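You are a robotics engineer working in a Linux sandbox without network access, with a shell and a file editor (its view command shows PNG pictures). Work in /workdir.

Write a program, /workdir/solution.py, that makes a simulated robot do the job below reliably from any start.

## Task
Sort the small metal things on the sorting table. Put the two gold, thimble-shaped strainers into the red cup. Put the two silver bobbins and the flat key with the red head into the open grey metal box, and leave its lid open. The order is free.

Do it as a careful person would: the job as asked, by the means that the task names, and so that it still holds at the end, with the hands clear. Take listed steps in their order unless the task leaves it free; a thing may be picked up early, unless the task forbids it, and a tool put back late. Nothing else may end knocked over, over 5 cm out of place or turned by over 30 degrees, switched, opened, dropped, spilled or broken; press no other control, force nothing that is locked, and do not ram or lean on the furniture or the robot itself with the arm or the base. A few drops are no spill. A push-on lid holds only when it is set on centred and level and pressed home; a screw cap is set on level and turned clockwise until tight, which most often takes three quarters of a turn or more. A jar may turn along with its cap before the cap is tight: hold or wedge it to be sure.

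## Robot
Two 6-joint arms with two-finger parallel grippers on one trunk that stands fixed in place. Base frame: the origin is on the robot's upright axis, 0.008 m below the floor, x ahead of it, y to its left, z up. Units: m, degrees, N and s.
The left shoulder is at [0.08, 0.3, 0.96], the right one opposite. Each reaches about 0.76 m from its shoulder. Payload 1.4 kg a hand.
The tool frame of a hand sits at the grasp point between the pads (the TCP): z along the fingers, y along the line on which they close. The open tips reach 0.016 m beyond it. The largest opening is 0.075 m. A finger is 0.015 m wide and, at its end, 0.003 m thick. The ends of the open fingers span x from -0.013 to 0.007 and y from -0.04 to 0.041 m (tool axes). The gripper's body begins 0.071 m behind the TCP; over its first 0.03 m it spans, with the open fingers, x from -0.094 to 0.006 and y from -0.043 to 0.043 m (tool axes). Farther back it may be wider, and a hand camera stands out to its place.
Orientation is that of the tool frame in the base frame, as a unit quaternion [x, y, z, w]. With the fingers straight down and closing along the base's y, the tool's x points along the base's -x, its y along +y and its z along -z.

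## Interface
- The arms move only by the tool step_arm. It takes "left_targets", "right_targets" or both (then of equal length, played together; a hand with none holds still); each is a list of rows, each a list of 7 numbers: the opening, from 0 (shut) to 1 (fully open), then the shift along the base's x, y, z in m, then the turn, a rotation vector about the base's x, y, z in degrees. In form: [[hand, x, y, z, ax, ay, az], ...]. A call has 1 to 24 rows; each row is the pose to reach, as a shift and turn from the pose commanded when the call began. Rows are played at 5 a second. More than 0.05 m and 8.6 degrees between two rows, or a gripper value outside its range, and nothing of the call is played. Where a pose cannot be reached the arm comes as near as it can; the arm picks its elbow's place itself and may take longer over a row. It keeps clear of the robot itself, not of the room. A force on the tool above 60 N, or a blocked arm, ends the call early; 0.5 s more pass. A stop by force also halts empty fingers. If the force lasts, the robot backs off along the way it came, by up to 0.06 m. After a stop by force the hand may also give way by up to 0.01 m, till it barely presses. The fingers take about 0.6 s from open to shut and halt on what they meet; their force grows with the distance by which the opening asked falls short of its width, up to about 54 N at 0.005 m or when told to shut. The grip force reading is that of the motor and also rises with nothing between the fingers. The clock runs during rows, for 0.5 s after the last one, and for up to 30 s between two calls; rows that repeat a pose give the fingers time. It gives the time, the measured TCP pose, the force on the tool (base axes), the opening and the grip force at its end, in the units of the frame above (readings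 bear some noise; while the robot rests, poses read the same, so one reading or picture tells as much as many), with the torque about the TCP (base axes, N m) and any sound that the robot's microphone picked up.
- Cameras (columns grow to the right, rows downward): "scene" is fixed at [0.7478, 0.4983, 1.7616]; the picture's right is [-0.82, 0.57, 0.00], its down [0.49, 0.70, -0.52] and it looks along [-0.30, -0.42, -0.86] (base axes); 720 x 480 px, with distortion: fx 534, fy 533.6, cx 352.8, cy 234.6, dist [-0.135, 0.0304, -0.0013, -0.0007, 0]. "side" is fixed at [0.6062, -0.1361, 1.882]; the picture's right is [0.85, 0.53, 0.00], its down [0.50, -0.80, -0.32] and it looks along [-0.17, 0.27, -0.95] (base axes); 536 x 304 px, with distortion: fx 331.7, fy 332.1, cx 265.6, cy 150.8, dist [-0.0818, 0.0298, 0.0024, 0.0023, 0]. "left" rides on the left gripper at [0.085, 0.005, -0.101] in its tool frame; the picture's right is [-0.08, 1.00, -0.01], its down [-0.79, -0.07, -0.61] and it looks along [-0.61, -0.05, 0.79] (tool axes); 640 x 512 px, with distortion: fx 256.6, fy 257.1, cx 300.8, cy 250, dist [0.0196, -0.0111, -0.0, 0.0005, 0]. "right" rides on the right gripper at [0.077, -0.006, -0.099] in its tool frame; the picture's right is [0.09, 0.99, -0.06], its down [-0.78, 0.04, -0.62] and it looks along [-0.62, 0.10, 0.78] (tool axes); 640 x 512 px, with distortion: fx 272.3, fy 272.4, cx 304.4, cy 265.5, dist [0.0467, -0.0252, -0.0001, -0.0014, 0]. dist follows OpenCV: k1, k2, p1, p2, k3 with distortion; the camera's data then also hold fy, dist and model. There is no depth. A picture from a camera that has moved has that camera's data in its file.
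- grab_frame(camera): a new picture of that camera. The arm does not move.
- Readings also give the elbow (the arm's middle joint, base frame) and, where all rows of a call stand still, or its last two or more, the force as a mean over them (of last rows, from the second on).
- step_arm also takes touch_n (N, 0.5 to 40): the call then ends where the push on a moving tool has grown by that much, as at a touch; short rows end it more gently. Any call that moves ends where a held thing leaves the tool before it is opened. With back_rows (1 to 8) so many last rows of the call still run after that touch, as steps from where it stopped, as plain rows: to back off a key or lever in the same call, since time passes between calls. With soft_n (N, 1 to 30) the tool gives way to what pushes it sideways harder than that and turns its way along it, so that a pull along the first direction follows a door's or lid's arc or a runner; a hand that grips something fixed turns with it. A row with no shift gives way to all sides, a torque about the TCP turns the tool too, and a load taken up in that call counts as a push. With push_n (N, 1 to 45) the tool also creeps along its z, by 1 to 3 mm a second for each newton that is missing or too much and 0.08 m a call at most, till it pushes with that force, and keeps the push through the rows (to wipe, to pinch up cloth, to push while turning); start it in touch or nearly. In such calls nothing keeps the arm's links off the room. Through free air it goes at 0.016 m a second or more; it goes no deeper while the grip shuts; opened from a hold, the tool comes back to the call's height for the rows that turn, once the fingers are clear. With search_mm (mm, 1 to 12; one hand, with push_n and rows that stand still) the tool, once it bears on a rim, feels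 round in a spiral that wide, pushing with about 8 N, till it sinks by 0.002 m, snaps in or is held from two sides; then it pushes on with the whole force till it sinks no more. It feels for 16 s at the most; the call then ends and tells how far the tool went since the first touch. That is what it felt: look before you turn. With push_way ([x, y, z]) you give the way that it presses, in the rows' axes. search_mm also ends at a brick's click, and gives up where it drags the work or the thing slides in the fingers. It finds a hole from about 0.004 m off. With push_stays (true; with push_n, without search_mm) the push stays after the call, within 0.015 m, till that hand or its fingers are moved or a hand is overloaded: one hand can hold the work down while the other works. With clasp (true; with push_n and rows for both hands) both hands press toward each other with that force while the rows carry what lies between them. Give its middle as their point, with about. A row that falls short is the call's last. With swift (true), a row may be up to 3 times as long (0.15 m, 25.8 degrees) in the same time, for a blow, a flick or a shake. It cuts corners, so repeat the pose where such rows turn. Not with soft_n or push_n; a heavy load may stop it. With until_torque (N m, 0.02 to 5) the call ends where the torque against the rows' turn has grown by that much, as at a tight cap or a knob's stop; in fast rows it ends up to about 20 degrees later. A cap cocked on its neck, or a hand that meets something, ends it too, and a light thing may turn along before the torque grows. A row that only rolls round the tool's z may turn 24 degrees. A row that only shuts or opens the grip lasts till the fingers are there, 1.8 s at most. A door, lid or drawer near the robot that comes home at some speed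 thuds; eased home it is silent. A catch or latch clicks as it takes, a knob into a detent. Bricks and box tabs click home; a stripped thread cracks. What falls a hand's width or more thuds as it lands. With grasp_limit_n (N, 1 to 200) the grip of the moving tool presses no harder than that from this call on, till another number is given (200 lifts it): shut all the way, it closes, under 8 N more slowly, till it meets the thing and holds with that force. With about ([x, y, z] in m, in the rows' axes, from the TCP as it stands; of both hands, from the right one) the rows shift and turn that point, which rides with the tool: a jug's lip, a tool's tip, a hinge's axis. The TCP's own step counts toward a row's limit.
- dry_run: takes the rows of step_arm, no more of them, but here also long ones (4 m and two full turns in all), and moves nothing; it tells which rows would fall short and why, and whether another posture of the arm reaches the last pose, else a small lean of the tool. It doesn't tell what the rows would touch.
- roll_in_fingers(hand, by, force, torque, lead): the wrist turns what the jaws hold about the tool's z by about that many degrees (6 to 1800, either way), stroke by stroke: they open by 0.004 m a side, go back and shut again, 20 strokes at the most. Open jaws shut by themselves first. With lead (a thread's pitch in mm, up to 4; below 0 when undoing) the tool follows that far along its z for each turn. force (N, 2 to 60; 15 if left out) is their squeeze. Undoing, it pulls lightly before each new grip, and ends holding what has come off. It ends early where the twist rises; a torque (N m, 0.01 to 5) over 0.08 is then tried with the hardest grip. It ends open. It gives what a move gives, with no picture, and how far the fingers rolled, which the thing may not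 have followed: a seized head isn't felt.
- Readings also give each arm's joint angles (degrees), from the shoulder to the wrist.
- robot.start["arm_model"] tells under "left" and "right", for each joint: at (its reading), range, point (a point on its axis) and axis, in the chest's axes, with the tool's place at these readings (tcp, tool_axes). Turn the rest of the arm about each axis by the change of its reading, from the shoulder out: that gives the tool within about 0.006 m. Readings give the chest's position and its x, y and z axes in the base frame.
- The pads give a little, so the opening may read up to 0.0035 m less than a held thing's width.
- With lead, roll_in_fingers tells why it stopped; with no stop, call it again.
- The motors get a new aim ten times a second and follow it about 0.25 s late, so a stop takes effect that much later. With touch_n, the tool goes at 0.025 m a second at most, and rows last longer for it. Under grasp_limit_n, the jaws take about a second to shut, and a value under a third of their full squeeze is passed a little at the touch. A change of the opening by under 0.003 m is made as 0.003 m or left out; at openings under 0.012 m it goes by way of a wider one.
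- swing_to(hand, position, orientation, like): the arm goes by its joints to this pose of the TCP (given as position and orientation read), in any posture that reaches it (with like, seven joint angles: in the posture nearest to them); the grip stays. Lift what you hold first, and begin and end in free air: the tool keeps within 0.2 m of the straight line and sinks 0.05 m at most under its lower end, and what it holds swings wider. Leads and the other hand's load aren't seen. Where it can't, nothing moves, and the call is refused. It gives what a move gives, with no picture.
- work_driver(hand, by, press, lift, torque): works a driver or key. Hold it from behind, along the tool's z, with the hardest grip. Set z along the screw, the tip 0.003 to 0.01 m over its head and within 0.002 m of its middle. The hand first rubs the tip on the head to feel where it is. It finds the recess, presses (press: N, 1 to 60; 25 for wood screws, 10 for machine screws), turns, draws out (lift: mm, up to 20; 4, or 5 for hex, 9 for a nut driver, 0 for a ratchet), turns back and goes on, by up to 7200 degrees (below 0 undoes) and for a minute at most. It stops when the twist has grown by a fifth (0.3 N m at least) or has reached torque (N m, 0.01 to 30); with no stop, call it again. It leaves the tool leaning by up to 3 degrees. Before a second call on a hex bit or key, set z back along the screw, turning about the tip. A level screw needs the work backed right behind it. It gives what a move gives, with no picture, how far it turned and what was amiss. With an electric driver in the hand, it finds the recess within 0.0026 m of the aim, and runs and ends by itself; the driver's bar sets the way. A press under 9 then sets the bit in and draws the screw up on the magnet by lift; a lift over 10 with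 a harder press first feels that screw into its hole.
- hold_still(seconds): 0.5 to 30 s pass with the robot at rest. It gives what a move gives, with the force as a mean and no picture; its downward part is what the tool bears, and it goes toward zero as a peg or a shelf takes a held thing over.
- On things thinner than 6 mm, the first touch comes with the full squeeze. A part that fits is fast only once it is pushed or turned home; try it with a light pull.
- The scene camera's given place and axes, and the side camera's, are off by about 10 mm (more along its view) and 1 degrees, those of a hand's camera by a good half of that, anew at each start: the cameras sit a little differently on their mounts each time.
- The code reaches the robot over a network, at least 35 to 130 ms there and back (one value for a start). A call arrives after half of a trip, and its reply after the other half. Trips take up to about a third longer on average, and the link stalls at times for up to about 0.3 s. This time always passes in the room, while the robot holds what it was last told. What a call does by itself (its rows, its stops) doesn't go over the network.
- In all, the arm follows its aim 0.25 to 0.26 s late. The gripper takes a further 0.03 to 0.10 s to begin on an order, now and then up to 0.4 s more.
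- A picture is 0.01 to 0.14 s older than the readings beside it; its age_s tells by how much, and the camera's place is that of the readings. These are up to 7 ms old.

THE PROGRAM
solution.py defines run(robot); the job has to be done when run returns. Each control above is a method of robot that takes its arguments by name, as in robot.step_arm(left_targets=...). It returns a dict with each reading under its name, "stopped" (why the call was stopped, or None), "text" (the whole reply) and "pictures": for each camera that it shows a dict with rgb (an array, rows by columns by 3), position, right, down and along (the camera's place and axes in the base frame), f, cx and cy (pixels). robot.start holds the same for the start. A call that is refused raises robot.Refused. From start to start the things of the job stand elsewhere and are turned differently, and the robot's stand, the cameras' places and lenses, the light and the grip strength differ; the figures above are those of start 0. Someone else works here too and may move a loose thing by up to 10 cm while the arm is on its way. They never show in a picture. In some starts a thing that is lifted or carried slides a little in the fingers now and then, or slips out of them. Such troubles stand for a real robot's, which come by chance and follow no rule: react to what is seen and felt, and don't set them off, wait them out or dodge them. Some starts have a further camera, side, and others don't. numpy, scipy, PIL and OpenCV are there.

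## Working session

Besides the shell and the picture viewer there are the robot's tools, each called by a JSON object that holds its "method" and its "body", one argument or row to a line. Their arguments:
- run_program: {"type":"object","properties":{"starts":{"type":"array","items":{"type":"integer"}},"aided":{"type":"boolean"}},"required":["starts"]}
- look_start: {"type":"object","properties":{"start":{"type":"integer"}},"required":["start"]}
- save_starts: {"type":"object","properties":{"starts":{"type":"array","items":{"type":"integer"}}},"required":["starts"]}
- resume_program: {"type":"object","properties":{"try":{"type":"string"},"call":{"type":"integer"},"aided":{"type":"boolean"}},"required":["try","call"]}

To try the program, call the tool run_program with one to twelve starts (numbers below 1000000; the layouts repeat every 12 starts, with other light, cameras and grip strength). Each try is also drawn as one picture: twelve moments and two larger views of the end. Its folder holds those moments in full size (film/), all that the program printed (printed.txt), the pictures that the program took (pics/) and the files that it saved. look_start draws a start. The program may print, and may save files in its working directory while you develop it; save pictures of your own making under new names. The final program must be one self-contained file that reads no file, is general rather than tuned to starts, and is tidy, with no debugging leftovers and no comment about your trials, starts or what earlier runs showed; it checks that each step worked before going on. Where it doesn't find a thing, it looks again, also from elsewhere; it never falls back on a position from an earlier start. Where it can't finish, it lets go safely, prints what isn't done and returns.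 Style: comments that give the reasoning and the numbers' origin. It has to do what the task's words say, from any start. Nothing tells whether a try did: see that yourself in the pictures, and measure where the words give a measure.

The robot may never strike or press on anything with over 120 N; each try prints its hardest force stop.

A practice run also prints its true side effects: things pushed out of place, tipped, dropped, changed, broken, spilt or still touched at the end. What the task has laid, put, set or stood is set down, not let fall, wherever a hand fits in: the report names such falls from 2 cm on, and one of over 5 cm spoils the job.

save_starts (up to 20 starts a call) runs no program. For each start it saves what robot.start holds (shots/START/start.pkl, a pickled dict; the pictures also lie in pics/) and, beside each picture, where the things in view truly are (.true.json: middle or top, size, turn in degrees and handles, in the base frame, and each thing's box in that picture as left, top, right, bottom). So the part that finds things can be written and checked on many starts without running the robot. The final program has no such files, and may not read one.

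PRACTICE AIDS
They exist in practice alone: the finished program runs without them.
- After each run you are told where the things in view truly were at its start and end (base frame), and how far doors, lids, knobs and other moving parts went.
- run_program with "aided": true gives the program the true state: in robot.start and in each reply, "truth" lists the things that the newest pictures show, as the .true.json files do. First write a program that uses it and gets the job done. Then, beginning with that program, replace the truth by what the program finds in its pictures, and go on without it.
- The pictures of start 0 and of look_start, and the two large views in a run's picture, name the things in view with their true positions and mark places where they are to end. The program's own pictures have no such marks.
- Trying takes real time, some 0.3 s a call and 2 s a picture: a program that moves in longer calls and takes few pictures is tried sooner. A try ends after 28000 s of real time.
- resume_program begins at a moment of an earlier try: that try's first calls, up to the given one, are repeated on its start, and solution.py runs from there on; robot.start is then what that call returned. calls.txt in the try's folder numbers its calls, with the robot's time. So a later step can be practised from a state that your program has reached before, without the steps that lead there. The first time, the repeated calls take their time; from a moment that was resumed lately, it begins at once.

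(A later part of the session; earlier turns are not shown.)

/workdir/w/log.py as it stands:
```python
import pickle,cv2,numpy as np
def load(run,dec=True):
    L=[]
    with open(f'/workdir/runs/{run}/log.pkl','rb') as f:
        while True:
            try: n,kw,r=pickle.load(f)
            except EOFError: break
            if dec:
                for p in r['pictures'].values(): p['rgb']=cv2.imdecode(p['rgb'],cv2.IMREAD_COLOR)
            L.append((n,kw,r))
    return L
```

```bash
cd /workdir && ls runs | awk -F_ '{print $1}' | uniq -c; ls runs/013_start60; grep -v "  move" runs/013_start60/out.txt | cut -c1-220
```

```text
      1 002
      3 003
      1 004
     12 005
      1 006
      1 007
      5 008
     12 009
      6 010
      1 011
      1 012
      6 013
calls.txt
film
film.png
log.pkl
out.txt
pics
printed.txt
solution.py
[53] calibrated 3182 (array([-0. , -0.1, -0.3, -1.2,  0.3,  0.5]), array([0.0028, 0.0084, 0.0008])) (array([ 0.1, -0.5,  0.2,  1.4,  1. , -3.2]), array([ 0.0119, -0.0047, -0.0117]))
[53] search tray 24 tra [0.522 0.06 ] 0.52;
[53] search box 24 box [0.561 0.345] 0.32;
[53] search cup 24 cup [0.676 0.018] 0.55;
[53] search tray 24 tra [0.522 0.061] 0.52;
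[53] search key 24 key [0.436 0.223] 0.47;
[53] search strainer 24 str [ 0.489 -0.16 ] 0.50; str [0.538 0.   ] 0.38; fal [ 0.485 -0.163] 0.27; fal [ 0.575 -0.009] 0.25;
[53] search bobbin 24 bob [0.511 0.12 ] 0.39; bob [0.448 0.375] 0.33; bob [ 0.487 -0.157] 0.24; fal [0.509 0.118] 0.23; fal [0.446 0.373] 0.16;
[53] all 0.8651 
     box [0.5612 0.3453 0.8641] 2 1.00 0.32 
     cup [0.6764 0.0178 0.8632] 0 1.01 0.55 
     tray [0.522  0.0605 0.8649] 8 1.00 0.52 
     key [0.4362 0.2229 0.8663] 192 1.00 0.47 
     strainer [ 0.4891 -0.16    0.8651] 0 1.00 0.50 
     strainer [5.376e-01 2.000e-04 8.686e-01] 0 1.00 0.38 
     bobbin [0.5105 0.1197 0.869 ] 0 1.00 0.39 
     bobbin [0.4478 0.3748 0.8652] 0 1.00 0.33
[53] == sort strainer [0.5376 0.0002 0.8686]
[53] offer left 0.08333333333333333 5.7209298549762195 1.2426565299228232
[53] offer right 0.08333333333333333 5.775676170363963 1.2567178924690774
[56]    again strainer [0.5376 0.0002 0.8686] [-0.2 -1.8  0. ] 0 32
[56]    again cup [0.6764 0.0178 0.8632] [ 0.1 -2.4 -0.5] 0 53
[56]    again tray [0.522  0.0605 0.8649] [ 2.7 -5.4 -1.7] 0 45
[56]    again strainer [ 0.4891 -0.16    0.8651] [-0.1 -2.   0. ] 0 40
[56]    again strainer [ 0.5374 -0.0016  0.8686] [ 0. -0.  0.] 0 32
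[59]    again strainer [ 0.5374 -0.0016  0.8686] [-0.1  1.   0. ] 0 30
[62] gripped strainer [ 0.5374 -0.0006  0.8686] 0.0183 [0.0013 0.001  0.0016]
[63]   !! DROP
[65] SETBACK the load slipped out of the fingers
[82]    again box [0.5612 0.3453 0.8641] [-0.9  0.6  0.1] 0 34
[82]    again cup [0.6764 0.0178 0.8632] [22.5 -1.4  0.6] 0 56
[82]    again tray [0.522  0.0605 0.8649] [-1.   0.2 -0.3] 0 53
[82] search key 8 key [0.435 0.224] 0.49;
[82] search strainer 8 str [ 0.488 -0.159] 0.50; fal [ 0.619 -0.076] 0.37; fal [ 0.483 -0.163] 0.29; str [ 0.618 -0.068] 0.26;
[82] search bobbin 8 bob [0.51  0.119] 0.37; bob [0.447 0.376] 0.34; bob [ 0.485 -0.158] 0.29; bob [ 0.615 -0.083] 0.28; fal [0.509 0.12 ] 0.25; fal [ 0.49  -0.153] 0.18;
[82] all 0.8651 
     box [0.5603 0.3458 0.8642] 3 1.00 0.34 
     cup [0.6989 0.0164 0.8638] 0 1.01 0.56 
     tray [0.521  0.0608 0.8646] 9 1.00 0.53 
     key [0.4346 0.2236 0.8666] 192 1.00 0.49 
     strainer [ 0.4882 -0.1589  0.865 ] 0 1.00 0.50 
     fallen strainer [ 0.6189 -0.0758  0.862 ] 247 1.00 0.37 
     bobbin [0.5103 0.1193 0.8689] 0 1.00 0.37 
     bobbin [0.4473 0.3759 0.8657] 0 1.00 0.34
[82] == sort fallen strainer [ 0.6189 -0.0758  0.862 ]
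[82] offer left 15.488459156406037 12.202153087945817 1.3548564136526906
[82] offer right 1.1768394707870964 14.772609287091468 1.3074745740624296
[84]    again fallen strainer [ 0.6189 -0.0758  0.862 ] [2.8 0.2 0. ] 3 38
[84]    again cup [0.6989 0.0164 0.8638] [ 2.3 -1.9  0.3] 0 48
[84]    again tray [0.521  0.0608 0.8646] [ 1.6 -8.1  2.3] 0 45
[84]    again fallen strainer [ 0.6217 -0.0756  0.862 ] [0. 0. 0.] 0 38
[87]    again fallen strainer [ 0.6217 -0.0756  0.862 ] [0.2 1.4 0. ] 0 41
[89] gripped fallen strainer [ 0.622  -0.0741  0.862 ] 0.0192 [-0.0008 -0.002   0.0116]
[89]   !! DROP
[91] SETBACK the load slipped out of the fingers
[109]    again box [0.5603 0.3458 0.8642] [-0.2 -4.6  0. ] 0 27
[109]    again cup [0.6989 0.0164 0.8638] [ 1.3 -1.9 -0.5] 0 51
[109]    again tray [0.521  0.0608 0.8646] [-0.7 -0.8  0.7] 0 56
[109] search key 8 key [0.435 0.222] 0.47;
[109] search strainer 8 str [ 0.488 -0.161] 0.51; fal [ 0.622 -0.079] 0.38; fal [ 0.484 -0.157] 0.27; str [ 0.62  -0.075] 0.24;
[109] search bobbin 8 bob [0.51  0.119] 0.35; bob [0.447 0.374] 0.34; bob [ 0.486 -0.161] 0.28; bob [ 0.619 -0.09 ] 0.22; fal [0.446 0.373] 0.21; fal [0.51  0.119] 0.20;
[109] all 0.8651 
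     box [0.5601 0.3412 0.8642] 2 1.00 0.27 
     cup [0.7002 0.0145 0.8633] 0 1.01 0.51 
     tray [0.5203 0.06   0.8653] 8 1.00 0.56 
     key [0.4351 0.2223 0.8666] 192 1.00 0.47 
     strainer [ 0.4883 -0.1614  0.8661] 0 1.00 0.51 
     fallen strainer [ 0.6216 -0.0794  0.8631] 252 1.00 0.38 
     bobbin [0.5103 0.119  0.8693] 0 1.00 0.35 
     bobbin [0.4473 0.3744 0.8656] 0 1.00 0.34
[109] == sort fallen strainer [ 0.6216 -0.0794  0.8631]
[109] offer left 14.095394762813555 13.304805032732013 1.3598739544405496
[109] offer right 1.4306773971509712 14.81285137405029 1.3095333530648392
[112]    again fallen strainer [ 0.6216 -0.0794  0.8631] [-0.8  3.8  0. ] -1 38
[115]    again fallen strainer [ 0.6208 -0.0756  0.8631] [1.2 1.6 0. ] 1 41
[118] gripped fallen strainer [ 0.622  -0.074   0.8631] 0.0208 [ 0.0005  0.0013 -0.0015]
[119]   !! DROP
[120]   !! step_arm ['heard: thud']
[121] SETBACK the load slipped out of the fingers
[138]    again box [0.5601 0.3412 0.8642] [1.3 2.5 0. ] 0 35
[138]    again cup [0.7002 0.0145 0.8633] [2.3 4.8 0.1] 0 56
[138]    again tray [0.5203 0.06   0.8653] [ 0.6 -0.2 -0.4] 0 55
[138] search key 8 key [0.435 0.223] 0.49;
[138] search strainer 8 str [ 0.488 -0.161] 0.51; str [ 0.488 -0.161] 0.51; fal [ 0.482 -0.158] 0.27; fal [ 0.487 -0.157] 0.27;
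[138] search bobbin 8 bob [0.51  0.118] 0.37; bob [0.448 0.374] 0.33; bob [ 0.487 -0.16 ] 0.31; fal [0.509 0.118] 0.25; fal [0.445 0.373] 0.20; bob [ 0.585 -0.019] 0.17;
[138] all 0.8651 
     box [0.5614 0.3437 0.8643] 2 1.00 0.35 
     cup [0.7025 0.0193 0.8633] 0 1.01 0.56 
     tray [0.5208 0.0597 0.8648] 8 1.00 0.55 
     key [0.4354 0.2226 0.8668] 192 1.00 0.49 
     strainer [ 0.4882 -0.1615  0.865 ] 0 1.00 0.51 
     fallen strainer [0.7069 0.0378 0.8673] 220 1.00 0.31 
     bobbin [0.51   0.1185 0.8691] 0 1.00 0.37 
     bobbin [0.4478 0.3742 0.866 ] 0 1.00 0.33
[138] == sort strainer [ 0.4882 -0.1615  0.865 ]
[138] offer left 0.20862476505237576 7.297892041646145 1.3296340406218685
[138] offer right 0.0848517213282783 7.094932851194145 1.1454878031319942
[141]    again strainer [ 0.4882 -0.1615  0.865 ] [1.  3.3 0. ] 0 53
[141]    again strainer [ 0.4892 -0.1582  0.865 ] [0. 0. 0.] 0 53
[144]    again strainer [ 0.4892 -0.1582  0.865 ] [ 0.6 -1.3  0. ] 0 52
[148] gripped strainer [ 0.4898 -0.1595  0.865 ] 0.0195 [-0.0006  0.0002 -0.001 ]
[151]    again cup [0.7025 0.0193 0.8633] [-0.4  3.9 -0.2] 0 47
[155] release [0.7044 0.0087 0.8672] fall 0.0319 tip 15.0 7.51857291766399
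[158]    again strainer [0.7044 0.0087 0.8672] [0. 0. 0.] 0 0
[158]    again cup [0.7022 0.0232 0.8632] [ 0.3 -1.2  1.3] 0 51
[158] == sort bobbin [0.4478 0.3742 0.866 ]
[158] offer left 0.6530539279381282 0.04000000000000001 0.8962410973322117
[162]    again bobbin [0.4478 0.3742 0.866 ] [ 0.2 -0.7  0. ] 0 31
[162]    again box [0.5614 0.3437 0.8643] [ 2.4 -0.7  0.8] 0 36
[162]    again key [0.4354 0.2226 0.8668] [1.6 0.1 0. ] 1 37
[162]    again bobbin [0.448  0.3736 0.866 ] [-0.1  0.1  0. ] 0 31
[165]    again bobbin [0.448  0.3736 0.866 ] [0.1 1.  0. ] 0 29
[168] gripped bobbin [0.4481 0.3745 0.866 ] 0.0232 [ 0.0004 -0.     -0.0006]
[169]   !! DROP
[171] SETBACK the load slipped out of the fingers
[188]    again box [0.5614 0.3437 0.8643] [-1.3  0.1  0.4] 0 29
[188]    again cup [0.7024 0.022  0.8645] [-1.1 -0.9 -0.3] 0 51
[188]    again tray [0.5208 0.0597 0.8648] [-0.6  1.4  0.4] 0 55
[188] search key 8 key [0.436 0.224] 0.48;
[188] search strainer 8
[188] search bobbin 8 bob [0.51 0.12] 0.34; bob [0.455 0.391] 0.28; fal [0.51 0.12] 0.21; fal [0.454 0.39 ] 0.18; bob [ 0.585 -0.017] 0.17;
[188] all 0.8651 
     box [0.5601 0.3439 0.8647] 3 1.00 0.29 
     cup [0.7013 0.0211 0.8642] 0 1.01 0.51 
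     tray [0.5202 0.0611 0.8653] 8 1.00 0.55 
     key [0.4363 0.2239 0.8663] 192 1.00 0.48 
     fallen strainer [0.7057 0.0396 0.8682] 220 1.00 0.31 
     strainer [0.7035 0.0066 0.8682] 23 1.00 0.31 
     bobbin [0.5102 0.1196 0.8698] 0 1.00 0.34 
     bobbin [0.4855 0.3526 0.8677] 2 1.00 0.26
[188] == sort key [0.4363 0.2239 0.8663]
[188] offer left 0.39184963208286944 0.04000000000000001 0.88986837742455
[191]    again key [0.4363 0.2239 0.8663] [ 1.2 -1.4  0. ] 0 46
[191]    again tray [0.5202 0.0611 0.8653] [ 3.1 -2.5 -0.5] 0 49
[191]    again key [0.4374 0.2225 0.8663] [ 0. -0.  0.] 0 46
[191]    again bobbin [0.5102 0.1196 0.8698] [-0.5 -0.6  0. ] 0 31
[194]    again key [0.4374 0.2225 0.8663] [-0.2 -0.1  0. ] 0 49
[198] gripped key [0.4372 0.2224 0.8663] 0.0251 [0.0007 0.0003 0.0016]
[201]    again box [0.5601 0.3439 0.8647] [ 1.2  2.2 -0.8] 0 40
[206] release [0.5617 0.3096 0.8677] fall 0.0013 tip 0.0 0.04000000000000001
[209]    again key [0.5617 0.3096 0.8677] [ 0.8 -0.2  0. ] 0 48
[209]    again box [0.5601 0.3439 0.8647] [ 1.3  1.7 -0.5] 0 40
[209] == sort bobbin [0.5102 0.1196 0.8698]
[209] offer left 0.04206209376341579 0.04000000000000001 0.9891263358186557
[212]    again bobbin [0.5102 0.1196 0.8698] [ 0.  -0.6  0. ] 0 34
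[212]    again tray [0.5202 0.0611 0.8653] [ 1.  -1.1  0. ] 0 52
[212]    again bobbin [0.5102 0.1191 0.8698] [-0.1  0.1  0. ] 0 34
[215]    again bobbin [0.5102 0.1191 0.8698] [0.4 0.4 0. ] 0 36
[219] gripped bobbin [0.5106 0.1195 0.8698] 0.0239 [-0.0001 -0.0009  0.0006]
[222]    again box [0.5601 0.3439 0.8647] [0.9 1.  1.4] 0 36
[225] release [0.5585 0.3788 0.8677] fall 0.0041 tip 0.0 0.04000000000000001
[228]    again bobbin [0.5585 0.3788 0.8677] [ 0.7 -0.9  0. ] 0 23
[228]    again box [0.5601 0.3439 0.8647] [1.1 0.2 0.8] 0 36
[245]    again box [0.5601 0.3439 0.8647] [ 0.7  2.3 -0.8] 0 33
[245]    again cup [0.7013 0.0211 0.8642] [ 0.9  0.5 -0.9] 0 54
[245]    again tray [0.5202 0.0611 0.8653] [ 0.7 -0.2 -1. ] 0 54
[245] search key 8 key [0.56 0.31] 0.48;
[245] search strainer 8
[245] search bobbin 8 bob [0.557 0.38 ] 0.34; fal [0.556 0.379] 0.26; bob [0.455 0.391] 0.25;
[245] all 0.8651 
     box [0.5608 0.3461 0.8638] 3 1.00 0.33 
     cup [0.7023 0.0216 0.8632] 0 1.01 0.54 
     tray [0.521  0.0609 0.8642] 9 1.00 0.54 
     key [0.5597 0.3105 0.8697] 185 1.00 0.48 
     fallen strainer [0.7066 0.0401 0.8672] 220 1.00 0.31 
     strainer [0.7045 0.0071 0.8672] 23 1.00 0.31 
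     bobbin [0.5573 0.3796 0.8685] 0 1.00 0.34 
     bobbin [0.4862 0.3546 0.8668] 2 1.00 0.26
[246] cpu 124
```

```bash
cd /workdir && grep -v "  move\|again\|search [kb]\|offer\|^     [bkt]" runs/013_start65/out.txt | cut -c1-200; cat w/tr.py
```

```text
[53] calibrated 3763 (array([-0.3,  0.3, -0.1,  2.4,  0.9, -2.2]), array([-0.0019,  0.0014,  0.0046])) (array([ 0.4, -0.2,  0. ,  1.1, -1. , -4.8]), array([-0.0013,  0.0033, -0.0033]))
[53] search tray 24 tra [ 0.513 -0.062] 0.52;
[53] search cup 24 cup [ 0.638 -0.098] 0.58;
[53] search tray 24 tra [ 0.513 -0.063] 0.51;
[53] search strainer 24 str [ 0.482 -0.303] 0.51; str [ 0.507 -0.062] 0.43; fal [ 0.488 -0.306] 0.28; fal [ 0.502 -0.064] 0.22;
[53] all 0.8662 
     cup [ 0.6381 -0.098   0.8636] 0 0.99 0.58 
     strainer [ 0.4824 -0.3025  0.8655] 0 1.00 0.51 
     strainer [ 0.5071 -0.0621  0.8695] 0 1.00 0.43 
[53] == sort strainer [ 0.5071 -0.0621  0.8695]
[61] gripped strainer [ 0.5076 -0.0625  0.8695] 0.0189 [-0.0009 -0.0004 -0.0035]
[62]   !! step_arm ['stopped in row 6 (right hand): the held thing left the tool; the commanded pose is now the measured one']
[62] SETBACK the load slipped out of the fingers
[62]   !! DROP
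[80] search strainer 8 str [ 0.481 -0.304] 0.53; str [ 0.545 -0.067] 0.35; fal [ 0.488 -0.303] 0.28; fal [ 0.543 -0.064] 0.27; str [0.432 0.1  ] 0.20; str [0.432 0.1  ] 0.20;
[80] all 0.8662 
     cup [ 0.6382 -0.0983  0.8637] 0 0.99 0.55 
     strainer [ 0.4815 -0.304   0.8657] 0 1.00 0.53 
     strainer [ 0.5453 -0.0669  0.8684] 0 1.00 0.35 
[80] == sort strainer [ 0.5453 -0.0669  0.8684]
[89] gripped strainer [ 0.5455 -0.0645  0.8684] 0.0196 [ 0.0004  0.0012 -0.0002]
[90]   !! DROP
[92] SETBACK the load slipped out of the fingers
[109] search strainer 8 str [ 0.483 -0.304] 0.52; fal [ 0.479 -0.299] 0.30; str [0.43  0.102] 0.22;
[109] all 0.8662 
     cup [ 0.6478 -0.1051  0.8658] 0 0.99 0.54 
     strainer [ 0.4826 -0.3036  0.865 ] 0 1.00 0.52 
     strainer [ 0.6517 -0.1207  0.8698] -21 1.00 0.31 
[109] == sort strainer [ 0.4826 -0.3036  0.865 ]
[118] gripped strainer [ 0.4837 -0.3011  0.865 ] 0.0185 [-0.0008  0.0005  0.    ]
[130] SETBACK the strainer does not go down into the cup
[148] search strainer 8 str [ 0.482 -0.304] 0.54; fal [ 0.487 -0.303] 0.27; str [0.432 0.101] 0.20; str [0.432 0.101] 0.20; str [0.432 0.101] 0.20; fal [0.353 0.342] 0.19;
[148] all 0.8662 
     cup [ 0.6485 -0.1062  0.863 ] 0 0.99 0.56 
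     strainer [ 0.4824 -0.3041  0.8656] 0 1.00 0.54 
     strainer [ 0.6523 -0.1218  0.867 ] -21 1.00 0.31 
[148] == sort strainer [ 0.4824 -0.3041  0.8656]
[158] gripped strainer [ 0.4841 -0.3011  0.8656] 0.0185 [-0.001   0.0002 -0.0018]
[170] SETBACK the strainer does not go down into the cup
[188] search strainer 8 str [ 0.484 -0.303] 0.53; fal [ 0.481 -0.298] 0.30; str [0.431 0.102] 0.22;
[188] all 0.8662 
     cup [ 0.6452 -0.106   0.866 ] 0 0.99 0.54 
     strainer [ 0.4841 -0.3028  0.8647] 0 1.00 0.53 
     strainer [ 0.649  -0.1215  0.87  ] -21 1.00 0.31 
[188] == sort key [0.4316 0.1013 0.8676]
[197] gripped key [0.4344 0.1036 0.8676] 0.0252 [-0.0046  0.0026  0.0008]
[204] release [0.5666 0.1652 0.8688] fall 0.0041 tip 0.0 0.04000000000000001
[207] == sort bobbin [0.3963 0.2576 0.8662]
[216] gripped bobbin [0.3985 0.2598 0.8662] 0.0238 [ 0.0003  0.0002 -0.0022]
[217]   !! DROP
[219] SETBACK the load slipped out of the fingers
[236] search strainer 8 str [ 0.483 -0.301] 0.54; fal [ 0.48  -0.296] 0.29; str [0.567 0.161] 0.23;
[236] all 0.8662 
     cup [ 0.6479 -0.1045  0.8632] 0 0.99 0.59 
     strainer [ 0.4831 -0.3007  0.8656] 0 1.00 0.54 
     strainer [ 0.6517 -0.1201  0.8672] -21 1.00 0.31 
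[236] == sort bobbin [ 0.5063 -0.0025  0.8704]
[246] gripped bobbin [ 0.5093 -0.001   0.8704] 0.0241 [0.0009 0.0005 0.0032]
[247]   !! DROP
[249] SETBACK the load slipped out of the fingers
[266] search strainer 8 str [ 0.484 -0.301] 0.52; fal [ 0.48  -0.296] 0.30;
[266] all 0.8662 
     cup [ 0.6485 -0.105   0.8631] 0 0.99 0.52 
     strainer [ 0.4838 -0.3007  0.8648] 0 1.00 0.52 
     strainer [ 0.6523 -0.1205  0.8671] -21 1.00 0.31 
[266] == sort strainer [ 0.4838 -0.3007  0.8648]
[274] gripped strainer [ 0.4861 -0.3015  0.8648] 0.0182 [ 0.0007 -0.0005  0.0015]
[286] SETBACK the strainer does not go down into the cup
[304] search strainer 8 str [ 0.482 -0.305] 0.54; fal [ 0.488 -0.303] 0.28; str [0.564 0.159] 0.20; str [0.564 0.159] 0.20; str [0.565 0.16 ] 0.20;
[304] all 0.8662 
     cup [ 0.6428 -0.1098  0.8631] 0 0.99 0.54 
     strainer [ 0.4824 -0.3045  0.8658] 0 1.00 0.54 
     strainer [ 0.6466 -0.1254  0.8671] -21 1.00 0.31 
[304] == sort strainer [ 0.4824 -0.3045  0.8658]
[314] gripped strainer [ 0.4835 -0.3017  0.8658] 0.0185 [ 0.0004 -0.0011 -0.0014]
[324] SETBACK the strainer does not go down into the cup
[342] search strainer 8
[342] all 0.8662 
     cup [ 0.6432 -0.108   0.8657] 0 0.99 0.55 
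     strainer [ 0.647  -0.1235  0.8697] -21 1.00 0.31 
[359] search strainer 16 str [0.567 0.16 ] 0.21; str [0.567 0.161] 0.21; str [0.567 0.161] 0.21;
[359] all 0.8662 
     cup [ 0.6436 -0.1076  0.8648] 0 0.99 0.56 
     strainer [ 0.6474 -0.1231  0.8688] -21 1.00 0.31 
[360] cpu 160
from ev import *
from log import load
for a in sys.argv[2:]:
    run,ks=a.split(':'); L=load(run,False); i,j=map(int,ks.split('-')); print(run)
    for k in range(i,j+1):
        n,kw,r=L[k]; h='left' if 'left_targets' in kw or kw.get('camera')=='left' else 'right'
        print(k,n[:4],h[0],r.get('time_s'),len(kw.get(h+'_targets',[])),np.int32(np.array(r.get(h+'_position',[]))*1000),r.get(h+'_finger_gap'),r.get(h+'_grasp_force'),*[f"{NM[t['name']][:3]}{np.int32(np.round(np.array(t['centre'])*1000))}{t['yaw']:.0f}" for t in r.get('truth',[]) if NM.get(t['name'],'?') in sys.argv[1]])
```

```bash
cd /workdir && for s in 62 69; do echo == $s; grep -v "  move\|again\|search \|offer\|^     [bktc]\|\] all" runs/013_start$s/out.txt | cut -c1-200; done
```

```text
== 62
[53] calibrated 2658 (array([-0.3, -0.2, -0.4,  4.6,  0.7, -2.2]), array([-0.0052,  0.0002,  0.007 ])) (array([ 0.4, -0.4, -0.2,  1.8, -1.7, -1.3]), array([-0.0073,  0.0004,  0.0102]))
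     strainer [ 0.4955 -0.1511  0.864 ] 0 1.00 0.50 
     strainer [ 0.4859 -0.0319  0.8678] 0 1.00 0.41 
[53] == sort strainer [ 0.4859 -0.0319  0.8678]
[55] SETBACK the strainer is no longer where it was
     strainer [ 0.4954 -0.1527  0.8629] 0 1.00 0.43 
     strainer [ 0.5256 -0.0747  0.8668] 0 1.00 0.30 
     strainer [ 0.4971 -0.1511  0.862 ] 0 1.00 0.42 
     strainer [ 0.5246 -0.0741  0.8676] 0 1.00 0.33 
[89] == sort strainer [ 0.5246 -0.0741  0.8676]
[98] gripped strainer [ 0.5248 -0.0757  0.8676] 0.02 [ 0.0002 -0.     -0.0008]
[98]   !! DROP
[100] SETBACK the load slipped out of the fingers
     strainer [ 0.4951 -0.1527  0.8631] 0 1.00 0.43 
     strainer [ 0.5253 -0.075   0.8665] 0 1.00 0.30 
     strainer [ 0.4966 -0.1512  0.8625] 0 1.00 0.39 
     strainer [ 0.5238 -0.0746  0.8675] 0 1.00 0.33 
[134] == sort strainer [ 0.5238 -0.0746  0.8675]
[143] gripped strainer [ 0.5242 -0.0764  0.8675] 0.02 [ 0.0007  0.0001 -0.001 ]
[143]   !! DROP
[145] SETBACK the load slipped out of the fingers
     strainer [ 0.4951 -0.1528  0.8629] 0 1.00 0.42 
     strainer [ 0.5183 -0.0781  0.8655] 0 1.00 0.29 
     strainer [ 0.4963 -0.151   0.8629] 0 1.00 0.40 
     strainer [ 0.517  -0.0773  0.8669] 0 1.00 0.34 
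[179] == sort strainer [ 0.4963 -0.151   0.8629]
[188] gripped strainer [ 0.4982 -0.1506  0.8629] 0.0194 [-0.0004  0.     -0.0017]
[188]   !! DROP
[190] SETBACK the load slipped out of the fingers
     strainer [ 0.5109 -0.1455  0.8628] 0 1.00 0.39 
     strainer [ 0.5177 -0.0785  0.8662] 0 1.00 0.30 
     strainer [ 0.5134 -0.1448  0.8597] 0 1.00 0.40 
     strainer [ 0.5162 -0.0777  0.8681] 0 1.00 0.34 
[224] == sort strainer [ 0.5134 -0.1448  0.8597]
[233] gripped strainer [ 0.5175 -0.1422  0.8597] 0.0194 [-0.0012 -0.0011 -0.0026]
[234]   !! DROP
[236] SETBACK the load slipped out of the fingers
     strainer [ 0.5118 -0.1425  0.8628] 0 1.00 0.37 
     strainer [ 0.522  -0.0768  0.8652] 0 1.00 0.28 
     strainer [ 0.5137 -0.1418  0.8603] 0 1.00 0.41 
     strainer [ 0.5167 -0.0775  0.8672] 0 1.00 0.33 
[270] == sort bobbin [0.4404 0.2613 0.8638]
[279] gripped bobbin [0.4418 0.2614 0.8638] 0.024 [ 0.0002  0.0006 -0.0014]
[285] release [0.5463 0.2177 0.8679] fall 0.002 tip 0.0 0.04000000000000001
[288] == sort key [0.4474 0.1834 0.8641]
[296] gripped key [0.4493 0.1838 0.8641] 0.0253 [ 0.0003 -0.0002  0.0023]
[303] release [0.5663 0.2878 0.8679] fall 0.0021 tip 0.0 0.040000000000000174
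[306] == sort bobbin [0.4823 0.0329 0.8664]
[315] gripped bobbin [0.4826 0.0317 0.8664] 0.024 [ 0.0006  0.0001 -0.    ]
[322] release [0.5257 0.3221 0.8679] fall 0.004 tip 3.0 0.08491260719917011
[325] == sort strainer [ 0.5167 -0.0775  0.8672]
[335] gripped strainer [ 0.5176 -0.0762  0.8672] 0.02 [ 0.0002 -0.0004 -0.0015]
[341] release [0.6505 0.0144 0.8661] fall 0.0018 tip 3.0 4.986710982658897
[344] == sort strainer [ 0.5137 -0.1418  0.8603]
[354] gripped strainer [ 0.5135 -0.1466  0.8603] 0.0198 [ 0.0003 -0.0006 -0.0044]
[364] release [ 0.6762 -0.0073  0.8669] fall 0.0097 tip 6.0 2.367958713401531
     strainer [0.6385 0.0164 0.8664] 15 1.00 0.36 
     strainer [ 0.6734 -0.0178  0.8664] 3 1.00 0.36 
[385] cpu 201
== 69
[53] calibrated 3813 (array([-0.2, -0.4, -0.1, -2.2,  0.3, -4.1]), array([-0.004 , -0.0001, -0.0052])) (array([ 0.3, -0.3,  0.3,  1.6, -0.9,  0.4]), array([ 0.0065, -0.004 , -0.0018]))
     strainer [ 0.4272 -0.2051  0.8501] 0 1.00 0.49 
     strainer [ 0.5509 -0.0738  0.8518] 0 1.00 0.43 
[53] == sort strainer [ 0.5509 -0.0738  0.8518]
[62] gripped strainer [ 0.551  -0.0744  0.8518] 0.0189 [-0.0007 -0.0005 -0.0032]
[63]   !! DROP
[65] SETBACK the load slipped out of the fingers
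     strainer [ 0.4268 -0.2069  0.8508] 0 1.00 0.47 
     fallen strainer [ 0.6022 -0.1149  0.8461] 197 1.00 0.38 
[82] == sort fallen strainer [ 0.6022 -0.1149  0.8461]
[92] gripped fallen strainer [ 0.6026 -0.1158  0.8461] 0.02 [-0.0007 -0.0007 -0.0029]
[93]   !! DROP
[95] SETBACK the load slipped out of the fingers
     strainer [ 0.4274 -0.2062  0.8517] 0 1.00 0.52 
     fallen strainer [ 0.6594 -0.103   0.8471] 226 1.00 0.36 
[112] == sort fallen strainer [ 0.6594 -0.103   0.8471]
[121] gripped fallen strainer [ 0.6611 -0.1049  0.8471] 0.0004 [0.0002 0.001  0.0034]
[122] SETBACK the fingers missed the strainer
     strainer [ 0.4262 -0.2068  0.8512] 0 1.00 0.47 
     fallen strainer [ 0.6672 -0.0974  0.8465] 234 1.00 0.38 
[140] == sort fallen strainer [ 0.6672 -0.0974  0.8465]
[149] gripped fallen strainer [ 0.6701 -0.0982  0.8465] 0.0 [0.0014 0.0012 0.0022]
[150] SETBACK the fingers missed the strainer
     strainer [ 0.4275 -0.206   0.8513] 0 1.00 0.51 
     fallen strainer [ 0.6884 -0.0714  0.8469] 242 1.00 0.30 
[168] == sort fallen strainer [ 0.6884 -0.0714  0.8469]
[178] gripped fallen strainer [ 0.6889 -0.0712  0.8469] 0.0176 [0.0001 0.002  0.0028]
[183]   !! step_arm ['stopped in row 7 (right hand): the held thing left the tool; the commanded pose is now the measured one']
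[183] SETBACK the load slipped out of the fingers
     strainer [ 0.4264 -0.2071  0.8513] 0 1.00 0.47 
     fallen strainer [ 0.6621 -0.1927  0.8498] 199 1.00 0.31 
[201] == sort strainer [ 0.4264 -0.2071  0.8513]
[210] gripped strainer [ 0.4266 -0.206   0.8513] 0.0189 [-0.0005  0.0002  0.0004]
[211]   !! DROP
[213] SETBACK the load slipped out of the fingers
     fallen strainer [ 0.6619 -0.1944  0.8523] 199 1.00 0.31 
     strainer [ 0.6576 -0.1633  0.8523] 11 1.00 0.31 
[230] == sort bobbin [0.5016 0.2579 0.8473]
[239] gripped bobbin [0.5029 0.2604 0.8473] 0.024 [-0.0022  0.0002 -0.0032]
[240]   !! DROP
[242] SETBACK the load slipped out of the fingers
     fallen strainer [ 0.6611 -0.191   0.8523] 199 1.00 0.31 
     strainer [ 0.6568 -0.16    0.8523] 11 1.00 0.31 
[259] == sort key [0.4612 0.1721 0.8491]
[269] gripped key [0.4627 0.1734 0.8491] 0.0251 [-0.0024 -0.0014  0.0016]
[276] release [0.5903 0.262  0.852 ] fall 0.0042 tip 3.0 0.2272212519216905
[279] == sort bobbin [ 0.5409 -0.0193  0.853 ]
[288] gripped bobbin [ 0.5424 -0.0177  0.853 ] 0.024 [ 0.0012 -0.0014 -0.0048]
[296] release [0.6286 0.1229 0.852 ] fall 0.0032 tip 12.0 0.6696335455042923
     fallen strainer [ 0.6612 -0.191   0.8518] 199 1.00 0.31 
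     strainer [ 0.6568 -0.1599  0.8518] 11 1.00 0.31 
[318] cpu 144
```

```bash
cd /workdir/w && export OMP_NUM_THREADS=1 OPENBLAS_NUM_THREADS=1; python tr.py "strainer cup" 013_start65:118-131 013_start65:314-326; sed -n '/^\[118\]/,/^\[131\]/p' ../runs/013_start65/out.txt | cut -c1-160; ls ../runs/013_start65/pics | sed -n 1,200p | tr '\n' ' '
```

```text
013_start65
118 step r 240.8 3 [ 478 -301  904] 0.0185 16.9 str[656 -91 892]82 cup[ 654 -105  893]-78 str[ 485 -302  888]-19
119 step r 242.9 6 [ 477 -301  976] 0.0185 16.2 str[656 -91 892]82 cup[ 654 -105  893]-78 str[ 485 -302  960]-19
120 step r 246.3 14 [ 640 -101  989] 0.0185 16.1 str[656 -91 892]82 cup[ 654 -105  893]-78 str[651 -93 973]44
121 grab r None 0 [] None None str[656 -91 892]82 cup[ 654 -105  893]-78 str[651 -93 973]44
122 step r 248.2 4 [640 -97 986] 0.0185 16.2 str[656 -91 892]82 cup[ 654 -105  893]-78 str[652 -89 969]45
123 step r 250.6 9 [645 -94 950] 0.0185 16.1 str[654 -90 893]82 cup[ 654 -105  893]-78 str[656 -85 934]44
124 step r 252.2 5 [649 -92 949] 0.0185 16.6 str[656 -89 893]82 cup[ 654 -105  893]-78 str[660 -82 934]44
125 step r 253.8 5 [638 -97 965] 0.0185 16.2 str[656 -91 892]81 cup[ 654 -105  893]-78 str[648 -88 948]43
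126 step r 257.2 14 [ 477 -303  973] 0.0185 17.3 str[655 -92 892]81 cup[ 652 -106  893]-79 str[ 484 -303  956]-20
127 step r 259.9 10 [ 476 -304  924] 0.0185 16.2 str[655 -92 892]81 cup[ 652 -106  893]-79 str[ 484 -304  907]-20
128 step r 261.4 5 [ 479 -303  907] 0.0185 16.3 str[655 -92 892]81 cup[ 652 -106  893]-79 str[ 486 -304  891]-20
129 step r 262.8 4 [ 480 -303  906] 0.0185 16.4 str[655 -92 892]81 cup[ 652 -106  893]-79 str[ 487 -305  890]-21
130 step r 264.2 3 [ 480 -303  906] 0.0255 0.0 str[655 -92 892]81 cup[ 652 -106  893]-79 str[ 486 -304  888]-19
131 step r 266.0 6 [ 479 -304  956] 0.0255 0.0 str[655 -92 892]81 cup[ 652 -106  893]-79 str[ 486 -304  888]-19
013_start65
314 step r 620.9 3 [ 479 -304  903] 0.0185 16.7 str[656 -92 892]80 cup[ 646 -110  893]-79 str[ 486 -303  888]-22
315 step r 623.0 6 [ 477 -302  972] 0.0185 16.2 str[656 -92 892]80 cup[ 646 -110  893]-79 str[ 485 -303  956]-22
316 step r 626.4 14 [ 636 -106  989] 0.0185 16.5 str[656 -92 892]80 cup[ 646 -110  893]-79 str[647 -98 971]40
317 grab r None 0 [] None None str[656 -92 892]80 cup[ 646 -110  893]-79 str[647 -98 971]40
318 step r 628.2 4 [ 636 -100  983] 0.0185 16.4 str[656 -92 892]80 cup[ 646 -110  893]-79 str[647 -92 966]41
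319 step r 630.4 8 [641 -98 950] 0.0185 16.2 str[661 -91 892]80 cup[ 647 -110  893]-79 str[652 -90 933]41
320 step r 632.0 5 [640 -98 949] 0.0185 16.7 str[661 -90 892]80 cup[ 647 -110  893]-79 str[652 -89 933]41
321 step r 633.6 5 [ 631 -102  960] 0.0185 16.8 str[663 -91 892]80 cup[ 647 -109  893]-79 str[641 -93 942]41
322 step r 635.9 8 [638 -99 948] 0.0185 16.7 str[664 -92 892]79 cup[ 647 -109  893]-79 str[650 -90 932]41
323 step r 637.7 6 [637 -99 947] 0.0185 16.3 str[663 -91 892]80 cup[ 647 -109  893]-79 str[648 -89 931]41
324 step r 638.9 3 [ 635 -100  936] 0.0255 1.0 str[664 -92 892]80 cup[ 648 -109  893]-79 str[647 -90 932]39
325 step r 640.5 5 [ 626 -103  945] 0.0255 0.1 str[666 -92 892]80 cup[ 649 -107  893]-80 str[ 637 -112  885]-98
326 step r 642.9 9 [ 454  -53 1041] 0.0749 0.1 str[666 -92 892]80 cup[ 649 -107  893]-80 str[ 637 -111  885]-103
[118] gripped strainer [ 0.4837 -0.3011  0.865 ] 0.0185 [-0.0008  0.0005  0.    ]
[119]   move r [ 0.4781 -0.3007  0.972 ] err [ 0.4  0.2 -0.9] tilt 42 [0.9, 0.4, -3.2] 0.0185
[120]   move r [ 0.6434 -0.0949  0.9736] err [ 1.4 -3.1  4.6] tilt 50 [-13.7, -3.1, -3.6] 0.0185
[121]    again cup [ 0.6478 -0.1051  0.8658] [ 3.   1.3 -3.2] 0 54
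[122]   move r [ 0.6464 -0.0936  0.9737] err [-0.9 -0.1  1.6] tilt 50 [-5.9, -1.8, -1.3] 0.0185
[123]   move r [ 0.6464 -0.0936  0.9339] err [3.2 2.8 5.4] tilt 50 [-1.2, -0.2, 2.3] 0.0185
[124]   move r [ 0.6464 -0.0936  0.9243] err [ 6.7  4.9 14. ] tilt 51 [6.3, 1.1, 6.0] 0.0185
[125]   move r [ 0.6531 -0.0886  0.9738] err [-10.5  -5.7 -19.4] tilt 48 [-8.3, -2.4, -3.6] 0.0185
[126]   move r [ 0.4781 -0.3007  0.972 ] err [ 0.1 -1.8 -4.3] tilt 41 [4.7, 0.6, 0.6] 0.0185
[127]   move r [ 0.4782 -0.3025  0.9168] err [-1.4 -0.6  1.7] tilt 41 [-0.4, 0.2, 2.4] 0.0185
[128]   move r [ 0.4782 -0.3025  0.9035] err [ 1.1 -0.3 -1.1] tilt 41 [0.3, 0.4, 1.8] 0.0185
[129]   move r [ 0.4782 -0.3025  0.8988] err [ 1.8 -0.3  1.7] tilt 42 [1.2, -0.3, 1.9] 0.0185
[130] SETBACK the strainer does not go down into the cup
[131]   move r [ 0.48   -0.3027  0.9542] err [-0.2 -0.2 -3.2] tilt 41 [0.5, -0.6, -2.2] 0.0255
000_left.json 000_left.png 000_right.json 000_right.png 000_scene.json 000_scene.png 000_side.json 000_side.png 007_left.json 007_left.png 010_left.json 010_left.png 012_left.json 012_left.png 015_left.json 015_left.png 017_left.json 017_left.png 020_left.json 020_left.png 022_left.json 022_left.png 025_left.json 025_left.png 027_left.json 027_left.png 030_left.json 030_left.png 032_left.json 032_left.png 035_left.json 035_left.png 039_right.json 039_right.png 041_right.json 041_right.png 044_right.json 044_right.png 046_right.json 046_right.png 049_right.json 049_right.png 051_right.json 051_right.png 054_right.json 054_right.png 056_right.json 056_right.png 059_right.json 059_right.png 061_right.json 061_right.png 063_right.json 063_right.png 066_right.json 066_right.png 069_right.json 069_right.png 072_right.json 072_right.png 081_right.json 081_right.png 083_right.json 083_right.png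 086_right.json 086_right.png 088_right.json 088_right.png 091_left.json 091_left.png 094_left.json 094_left.png 096_left.json 096_left.png 099_left.json 099_left.png 103_right.json 103_right.png 106_right.json 106_right.png 116_right.json 116_right.png 118_right.json 118_right.png 121_right.json 121_right.png 123_right.json 123_right.png 126_left.json 126_left.png 129_left.json 129_left.png 131_left.json 131_left.png 133_left.json 133_left.png 137_right.json 137_right.png 140_right.json 140_right.png 147_right.json 147_right.png 161_right.json 161_right.png 163_right.json 163_right.png 165_right.json 165_right.png 167_right.json 167_right.png 170_left.json 170_left.png 173_left.json 173_left.png 175_left.json 175_left.png 177_left.json 177_left.png 181_right.json 181_right.png 184_right.json 184_right.png 192_right.json 192_right.png 205_right.json 205_right.png 207_right.json 207_right.png 209_right.json 209_right.png 211_right.json 211_right.png 215_left.json 215_left.png 217_left.json 217_left.png 219_left.json 219_left.png 221_left.json 221_left.png 224_left.json 224_left.png 227_left.json 227_left.png 234_left.json 234_left.png 242_left.json 242_left.png 244_left.json 244_left.png 247_left.json 247_left.png 257_left.json 257_left.png 259_left.json 259_left.png 261_left.json 261_left.png 263_left.json 263_left.png 266_right.json 266_right.png 269_right.json 269_right.png 271_right.json 271_right.png 273_right.json 273_right.png 276_left.json 276_left.png 281_left.json 281_left.png 289_left.json 289_left.png 292_left.json 292_left.png 294_left.json 294_left.png 296_left.json 296_left.png 299_right.json 299_right.png 301_right.json 301_right.png 303_right.json 303_right.png 305_right.json 305_right.png 308_right.json 308_right.png 311_right.json 311_right.png 317_right.json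 317_right.png 330_right.json 330_right.png 332_right.json 332_right.png 334_right.json 334_right.png 
```

```bash
cd /workdir/w && export OMP_NUM_THREADS=1 OPENBLAS_NUM_THREADS=1; python tr.py "strainer cup" 013_start69:113-123 013_start69:144-151 013_start69:172-184; sed -n '/^\[112\] ==/,/^\[123\]/p' ../runs/013_start69/out.txt | cut -c1-160; grep -n "" ../runs/013_start69/calls.txt | sed -n 110,125p | cut -c1-120; cat log.py
```

```text
013_start69
113 step l 234.4 18 [ 279  393 1031] 0.075 0.0 str[ 662 -104  864]-54 cup[ 649 -170  876]160 str[ 429 -205  871]-108
114 step r 238.3 16 [ 645 -107  960] 0.044 0.0 str[ 662 -104  864]-54 cup[ 649 -170  876]160 str[ 429 -205  871]-108
115 grab r None 0 [] None None str[ 662 -104  864]-54 cup[ 649 -170  876]160 str[ 429 -205  871]-108
116 step r 240.1 4 [ 648 -100  961] 0.044 0.1 str[ 662 -104  864]-54 cup[ 649 -170  876]160 str[ 429 -205  871]-108
117 step r 241.9 6 [ 647 -105  907] 0.044 0.1 str[ 662 -104  864]-54 cup[ 649 -170  876]160 str[ 429 -205  871]-108
118 grab r None 0 [] None None str[ 662 -104  864]-54 cup[ 649 -170  876]160 str[ 429 -205  871]-108
119 step r 243.5 4 [ 645 -107  886] 0.044 0.0 str[ 662 -104  864]-54 cup[ 649 -171  876]161 str[ 429 -205  871]-108
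120 step r 244.9 4 [ 647 -106  883] 0.044 0.0 str[ 662 -104  864]-54 cup[ 649 -171  876]161 str[ 429 -205  871]-108
121 step r 247.9 3 [ 648 -105  885] 0.0004 0.3 str[670 -99 864]-39 cup[ 649 -171  876]161 str[ 429 -205  871]-108
122 step r 250.4 3 [ 647 -104  884] 0.0451 0.0 str[670 -99 864]-39 cup[ 649 -171  876]161 str[ 429 -205  871]-108
123 step r 252.2 6 [ 649 -103  972] 0.0451 0.2 str[670 -99 864]-39 cup[ 649 -171  876]161 str[ 429 -205  871]-108
013_start69
144 step r 296.9 4 [655 -99 958] 0.044 0.0 str[670 -99 864]-39 cup[ 649 -171  876]161 str[ 429 -205  871]-108
145 step r 298.5 5 [ 658 -102  906] 0.044 0.0 str[670 -99 864]-39 cup[ 649 -171  876]161 str[ 429 -205  871]-108
146 grab r None 0 [] None None str[670 -99 864]-39 cup[ 649 -171  876]161 str[ 429 -205  871]-108
147 step r 300.1 4 [ 655 -103  884] 0.044 0.0 str[670 -99 864]-39 cup[ 649 -171  876]161 str[ 429 -205  871]-108
148 step r 301.5 4 [ 659 -102  883] 0.044 0.0 str[670 -99 864]-39 cup[ 649 -171  876]161 str[ 429 -205  871]-108
149 step r 304.5 3 [ 660 -101  884] 0.0 32.2 str[692 -73 864]-30 cup[ 649 -171  876]161 str[ 429 -205  871]-108
150 step r 306.3 3 [ 659 -100  886] 0.0451 0.0 str[692 -73 864]-30 cup[ 649 -171  876]161 str[ 429 -205  871]-108
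151 step r 308.1 6 [ 660 -100  975] 0.0451 0.1 str[692 -73 864]-30 cup[ 649 -171  876]161 str[ 429 -205  871]-108
013_start69
172 step r 356.0 4 [681 -72 955] 0.0449 0.1 str[692 -73 864]-30 cup[ 649 -171  876]161 str[ 429 -205  871]-108
173 step r 357.6 5 [681 -76 898] 0.0449 0.1 str[692 -73 864]-30 cup[ 649 -171  876]161 str[ 429 -205  871]-108
174 grab r None 0 [] None None str[692 -73 864]-30 cup[ 649 -171  876]161 str[ 429 -205  871]-108
175 step r 359.1 4 [676 -78 894] 0.0449 0.1 str[692 -73 864]-30 cup[ 649 -171  876]161 str[ 429 -205  871]-108
176 step r 360.8 5 [678 -79 885] 0.0449 0.0 str[692 -73 864]-30 cup[ 649 -171  876]161 str[ 429 -205  871]-108
177 step r 362.2 4 [676 -77 881] 0.0449 0.1 str[692 -73 864]-30 cup[ 649 -171  876]161 str[ 429 -205  871]-108
178 step r 364.8 3 [677 -77 882] 0.0176 17.4 str[693 -68 864]-53 cup[ 649 -171  876]161 str[ 429 -205  871]-108
179 step r 366.8 6 [675 -77 962] 0.0176 17.3 str[691 -68 944]-53 cup[ 649 -171  876]161 str[ 429 -205  871]-108
180 step r 369.4 10 [ 646 -186  952] 0.0176 17.5 str[ 660 -188  933]-89 cup[ 649 -171  876]161 str[ 429 -205  871]-108
181 grab r None 0 [] None None str[ 660 -188  933]-89 cup[ 649 -171  876]161 str[ 429 -205  871]-108
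182 step r 371.3 4 [ 644 -187  946] 0.0176 17.7 str[ 658 -191  926]-90 cup[ 649 -171  876]161 str[ 429 -205  871]-108
183 step r 373.8 7 [ 647 -183  922] 0.0 2.7 str[ 648 -165  868]-92 cup[ 657 -178  876]168 str[ 429 -205  871]-108
184 step r 375.2 4 [ 648 -184  948] 0.0 38.5 str[ 648 -165  868]-92 cup[ 657 -178  876]168 str[ 429 -205  871]-108
[112] == sort fallen strainer [ 0.6594 -0.103   0.8471]
[112] offer right 15.778638089541229 5.516537779468612 1.2204946392201048
[113]   move l [0.28 0.4  1.03] err [-0.3 -3.   4. ] tilt 16 [0.9, 0.0, 1.1] 0.075
[114]   move r [ 0.6479 -0.1058  0.9549] err [-0.8 -2.  -2.9] tilt 39 [-11.1, -4.8, -3.4] 0.044
[115]    again fallen strainer [ 0.6594 -0.103   0.8471] [2.9 1.3 0. ] 2 37
[115]    again cup [ 0.6482 -0.1722  0.8484] [ 1.6  4.2 -0.7] 0 45
[115]    again fallen strainer [ 0.6623 -0.1017  0.8471] [ 0.  -0.1  0. ] 0 37
[115]    again bobbin [ 0.5417 -0.0211  0.8528] [1.9 1.3 0. ] 0 33
[116]   move r [ 0.6495 -0.1044  0.9476] err [0.4 3.2 5.2] tilt 40 [-7.3, -3.7, -0.7] 0.044
[117]   move r [ 0.6495 -0.1044  0.9032] err [-1.2 -2.2 -4.6] tilt 37 [-7.0, -3.7, -1.4] 0.044
[118]    again fallen strainer [ 0.6623 -0.1017  0.8471] [-1.2 -3.2  0. ] 0 32
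[119]   move r [ 0.6483 -0.1076  0.8912] err [ -1.9  -0.6 -13.1] tilt 37 [7.7, 4.4, 0.2] 0.044
[120]   move r [ 0.6483 -0.1076  0.8732] err [-0.2 -0.4  1.5] tilt 38 [6.5, 4.3, 2.7] 0.044
[121] gripped fallen strainer [ 0.6611 -0.1049  0.8471] 0.0004 [0.0002 0.001  0.0034]
[122] SETBACK the fingers missed the strainer
[123]   move r [ 0.6481 -0.106   0.9476] err [ 3.2  1.8 15.7] tilt 41 [-7.6, -3.2, -1.8] 0.0451
110:110 215.0 s grab_frame
111:111 220.1 s step_arm
112:112 220.2 s grab_frame
113:113 234.4 s step_arm
114:114 238.3 s step_arm
115:115 238.4 s grab_frame
116:116 240.1 s step_arm
117:117 241.9 s step_arm
118:118 242.0 s grab_frame
119:119 243.5 s step_arm
120:120 244.9 s step_arm
121:121 247.9 s step_arm
122:122 250.4 s step_arm
123:123 252.2 s step_arm
124:124 254.8 s step_arm
125:125 254.9 s grab_frame
import pickle,cv2,numpy as np
def load(run,dec=True):
    L=[]
    with open(f'/workdir/runs/{run}/log.pkl','rb') as f:
        while True:
            try: n,kw,r=pickle.load(f)
            except EOFError: break
            if dec:
                for p in r['pictures'].values(): p['rgb']=cv2.imdecode(p['rgb'],cv2.IMREAD_COLOR)
            L.append((n,kw,r))
    return L
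```

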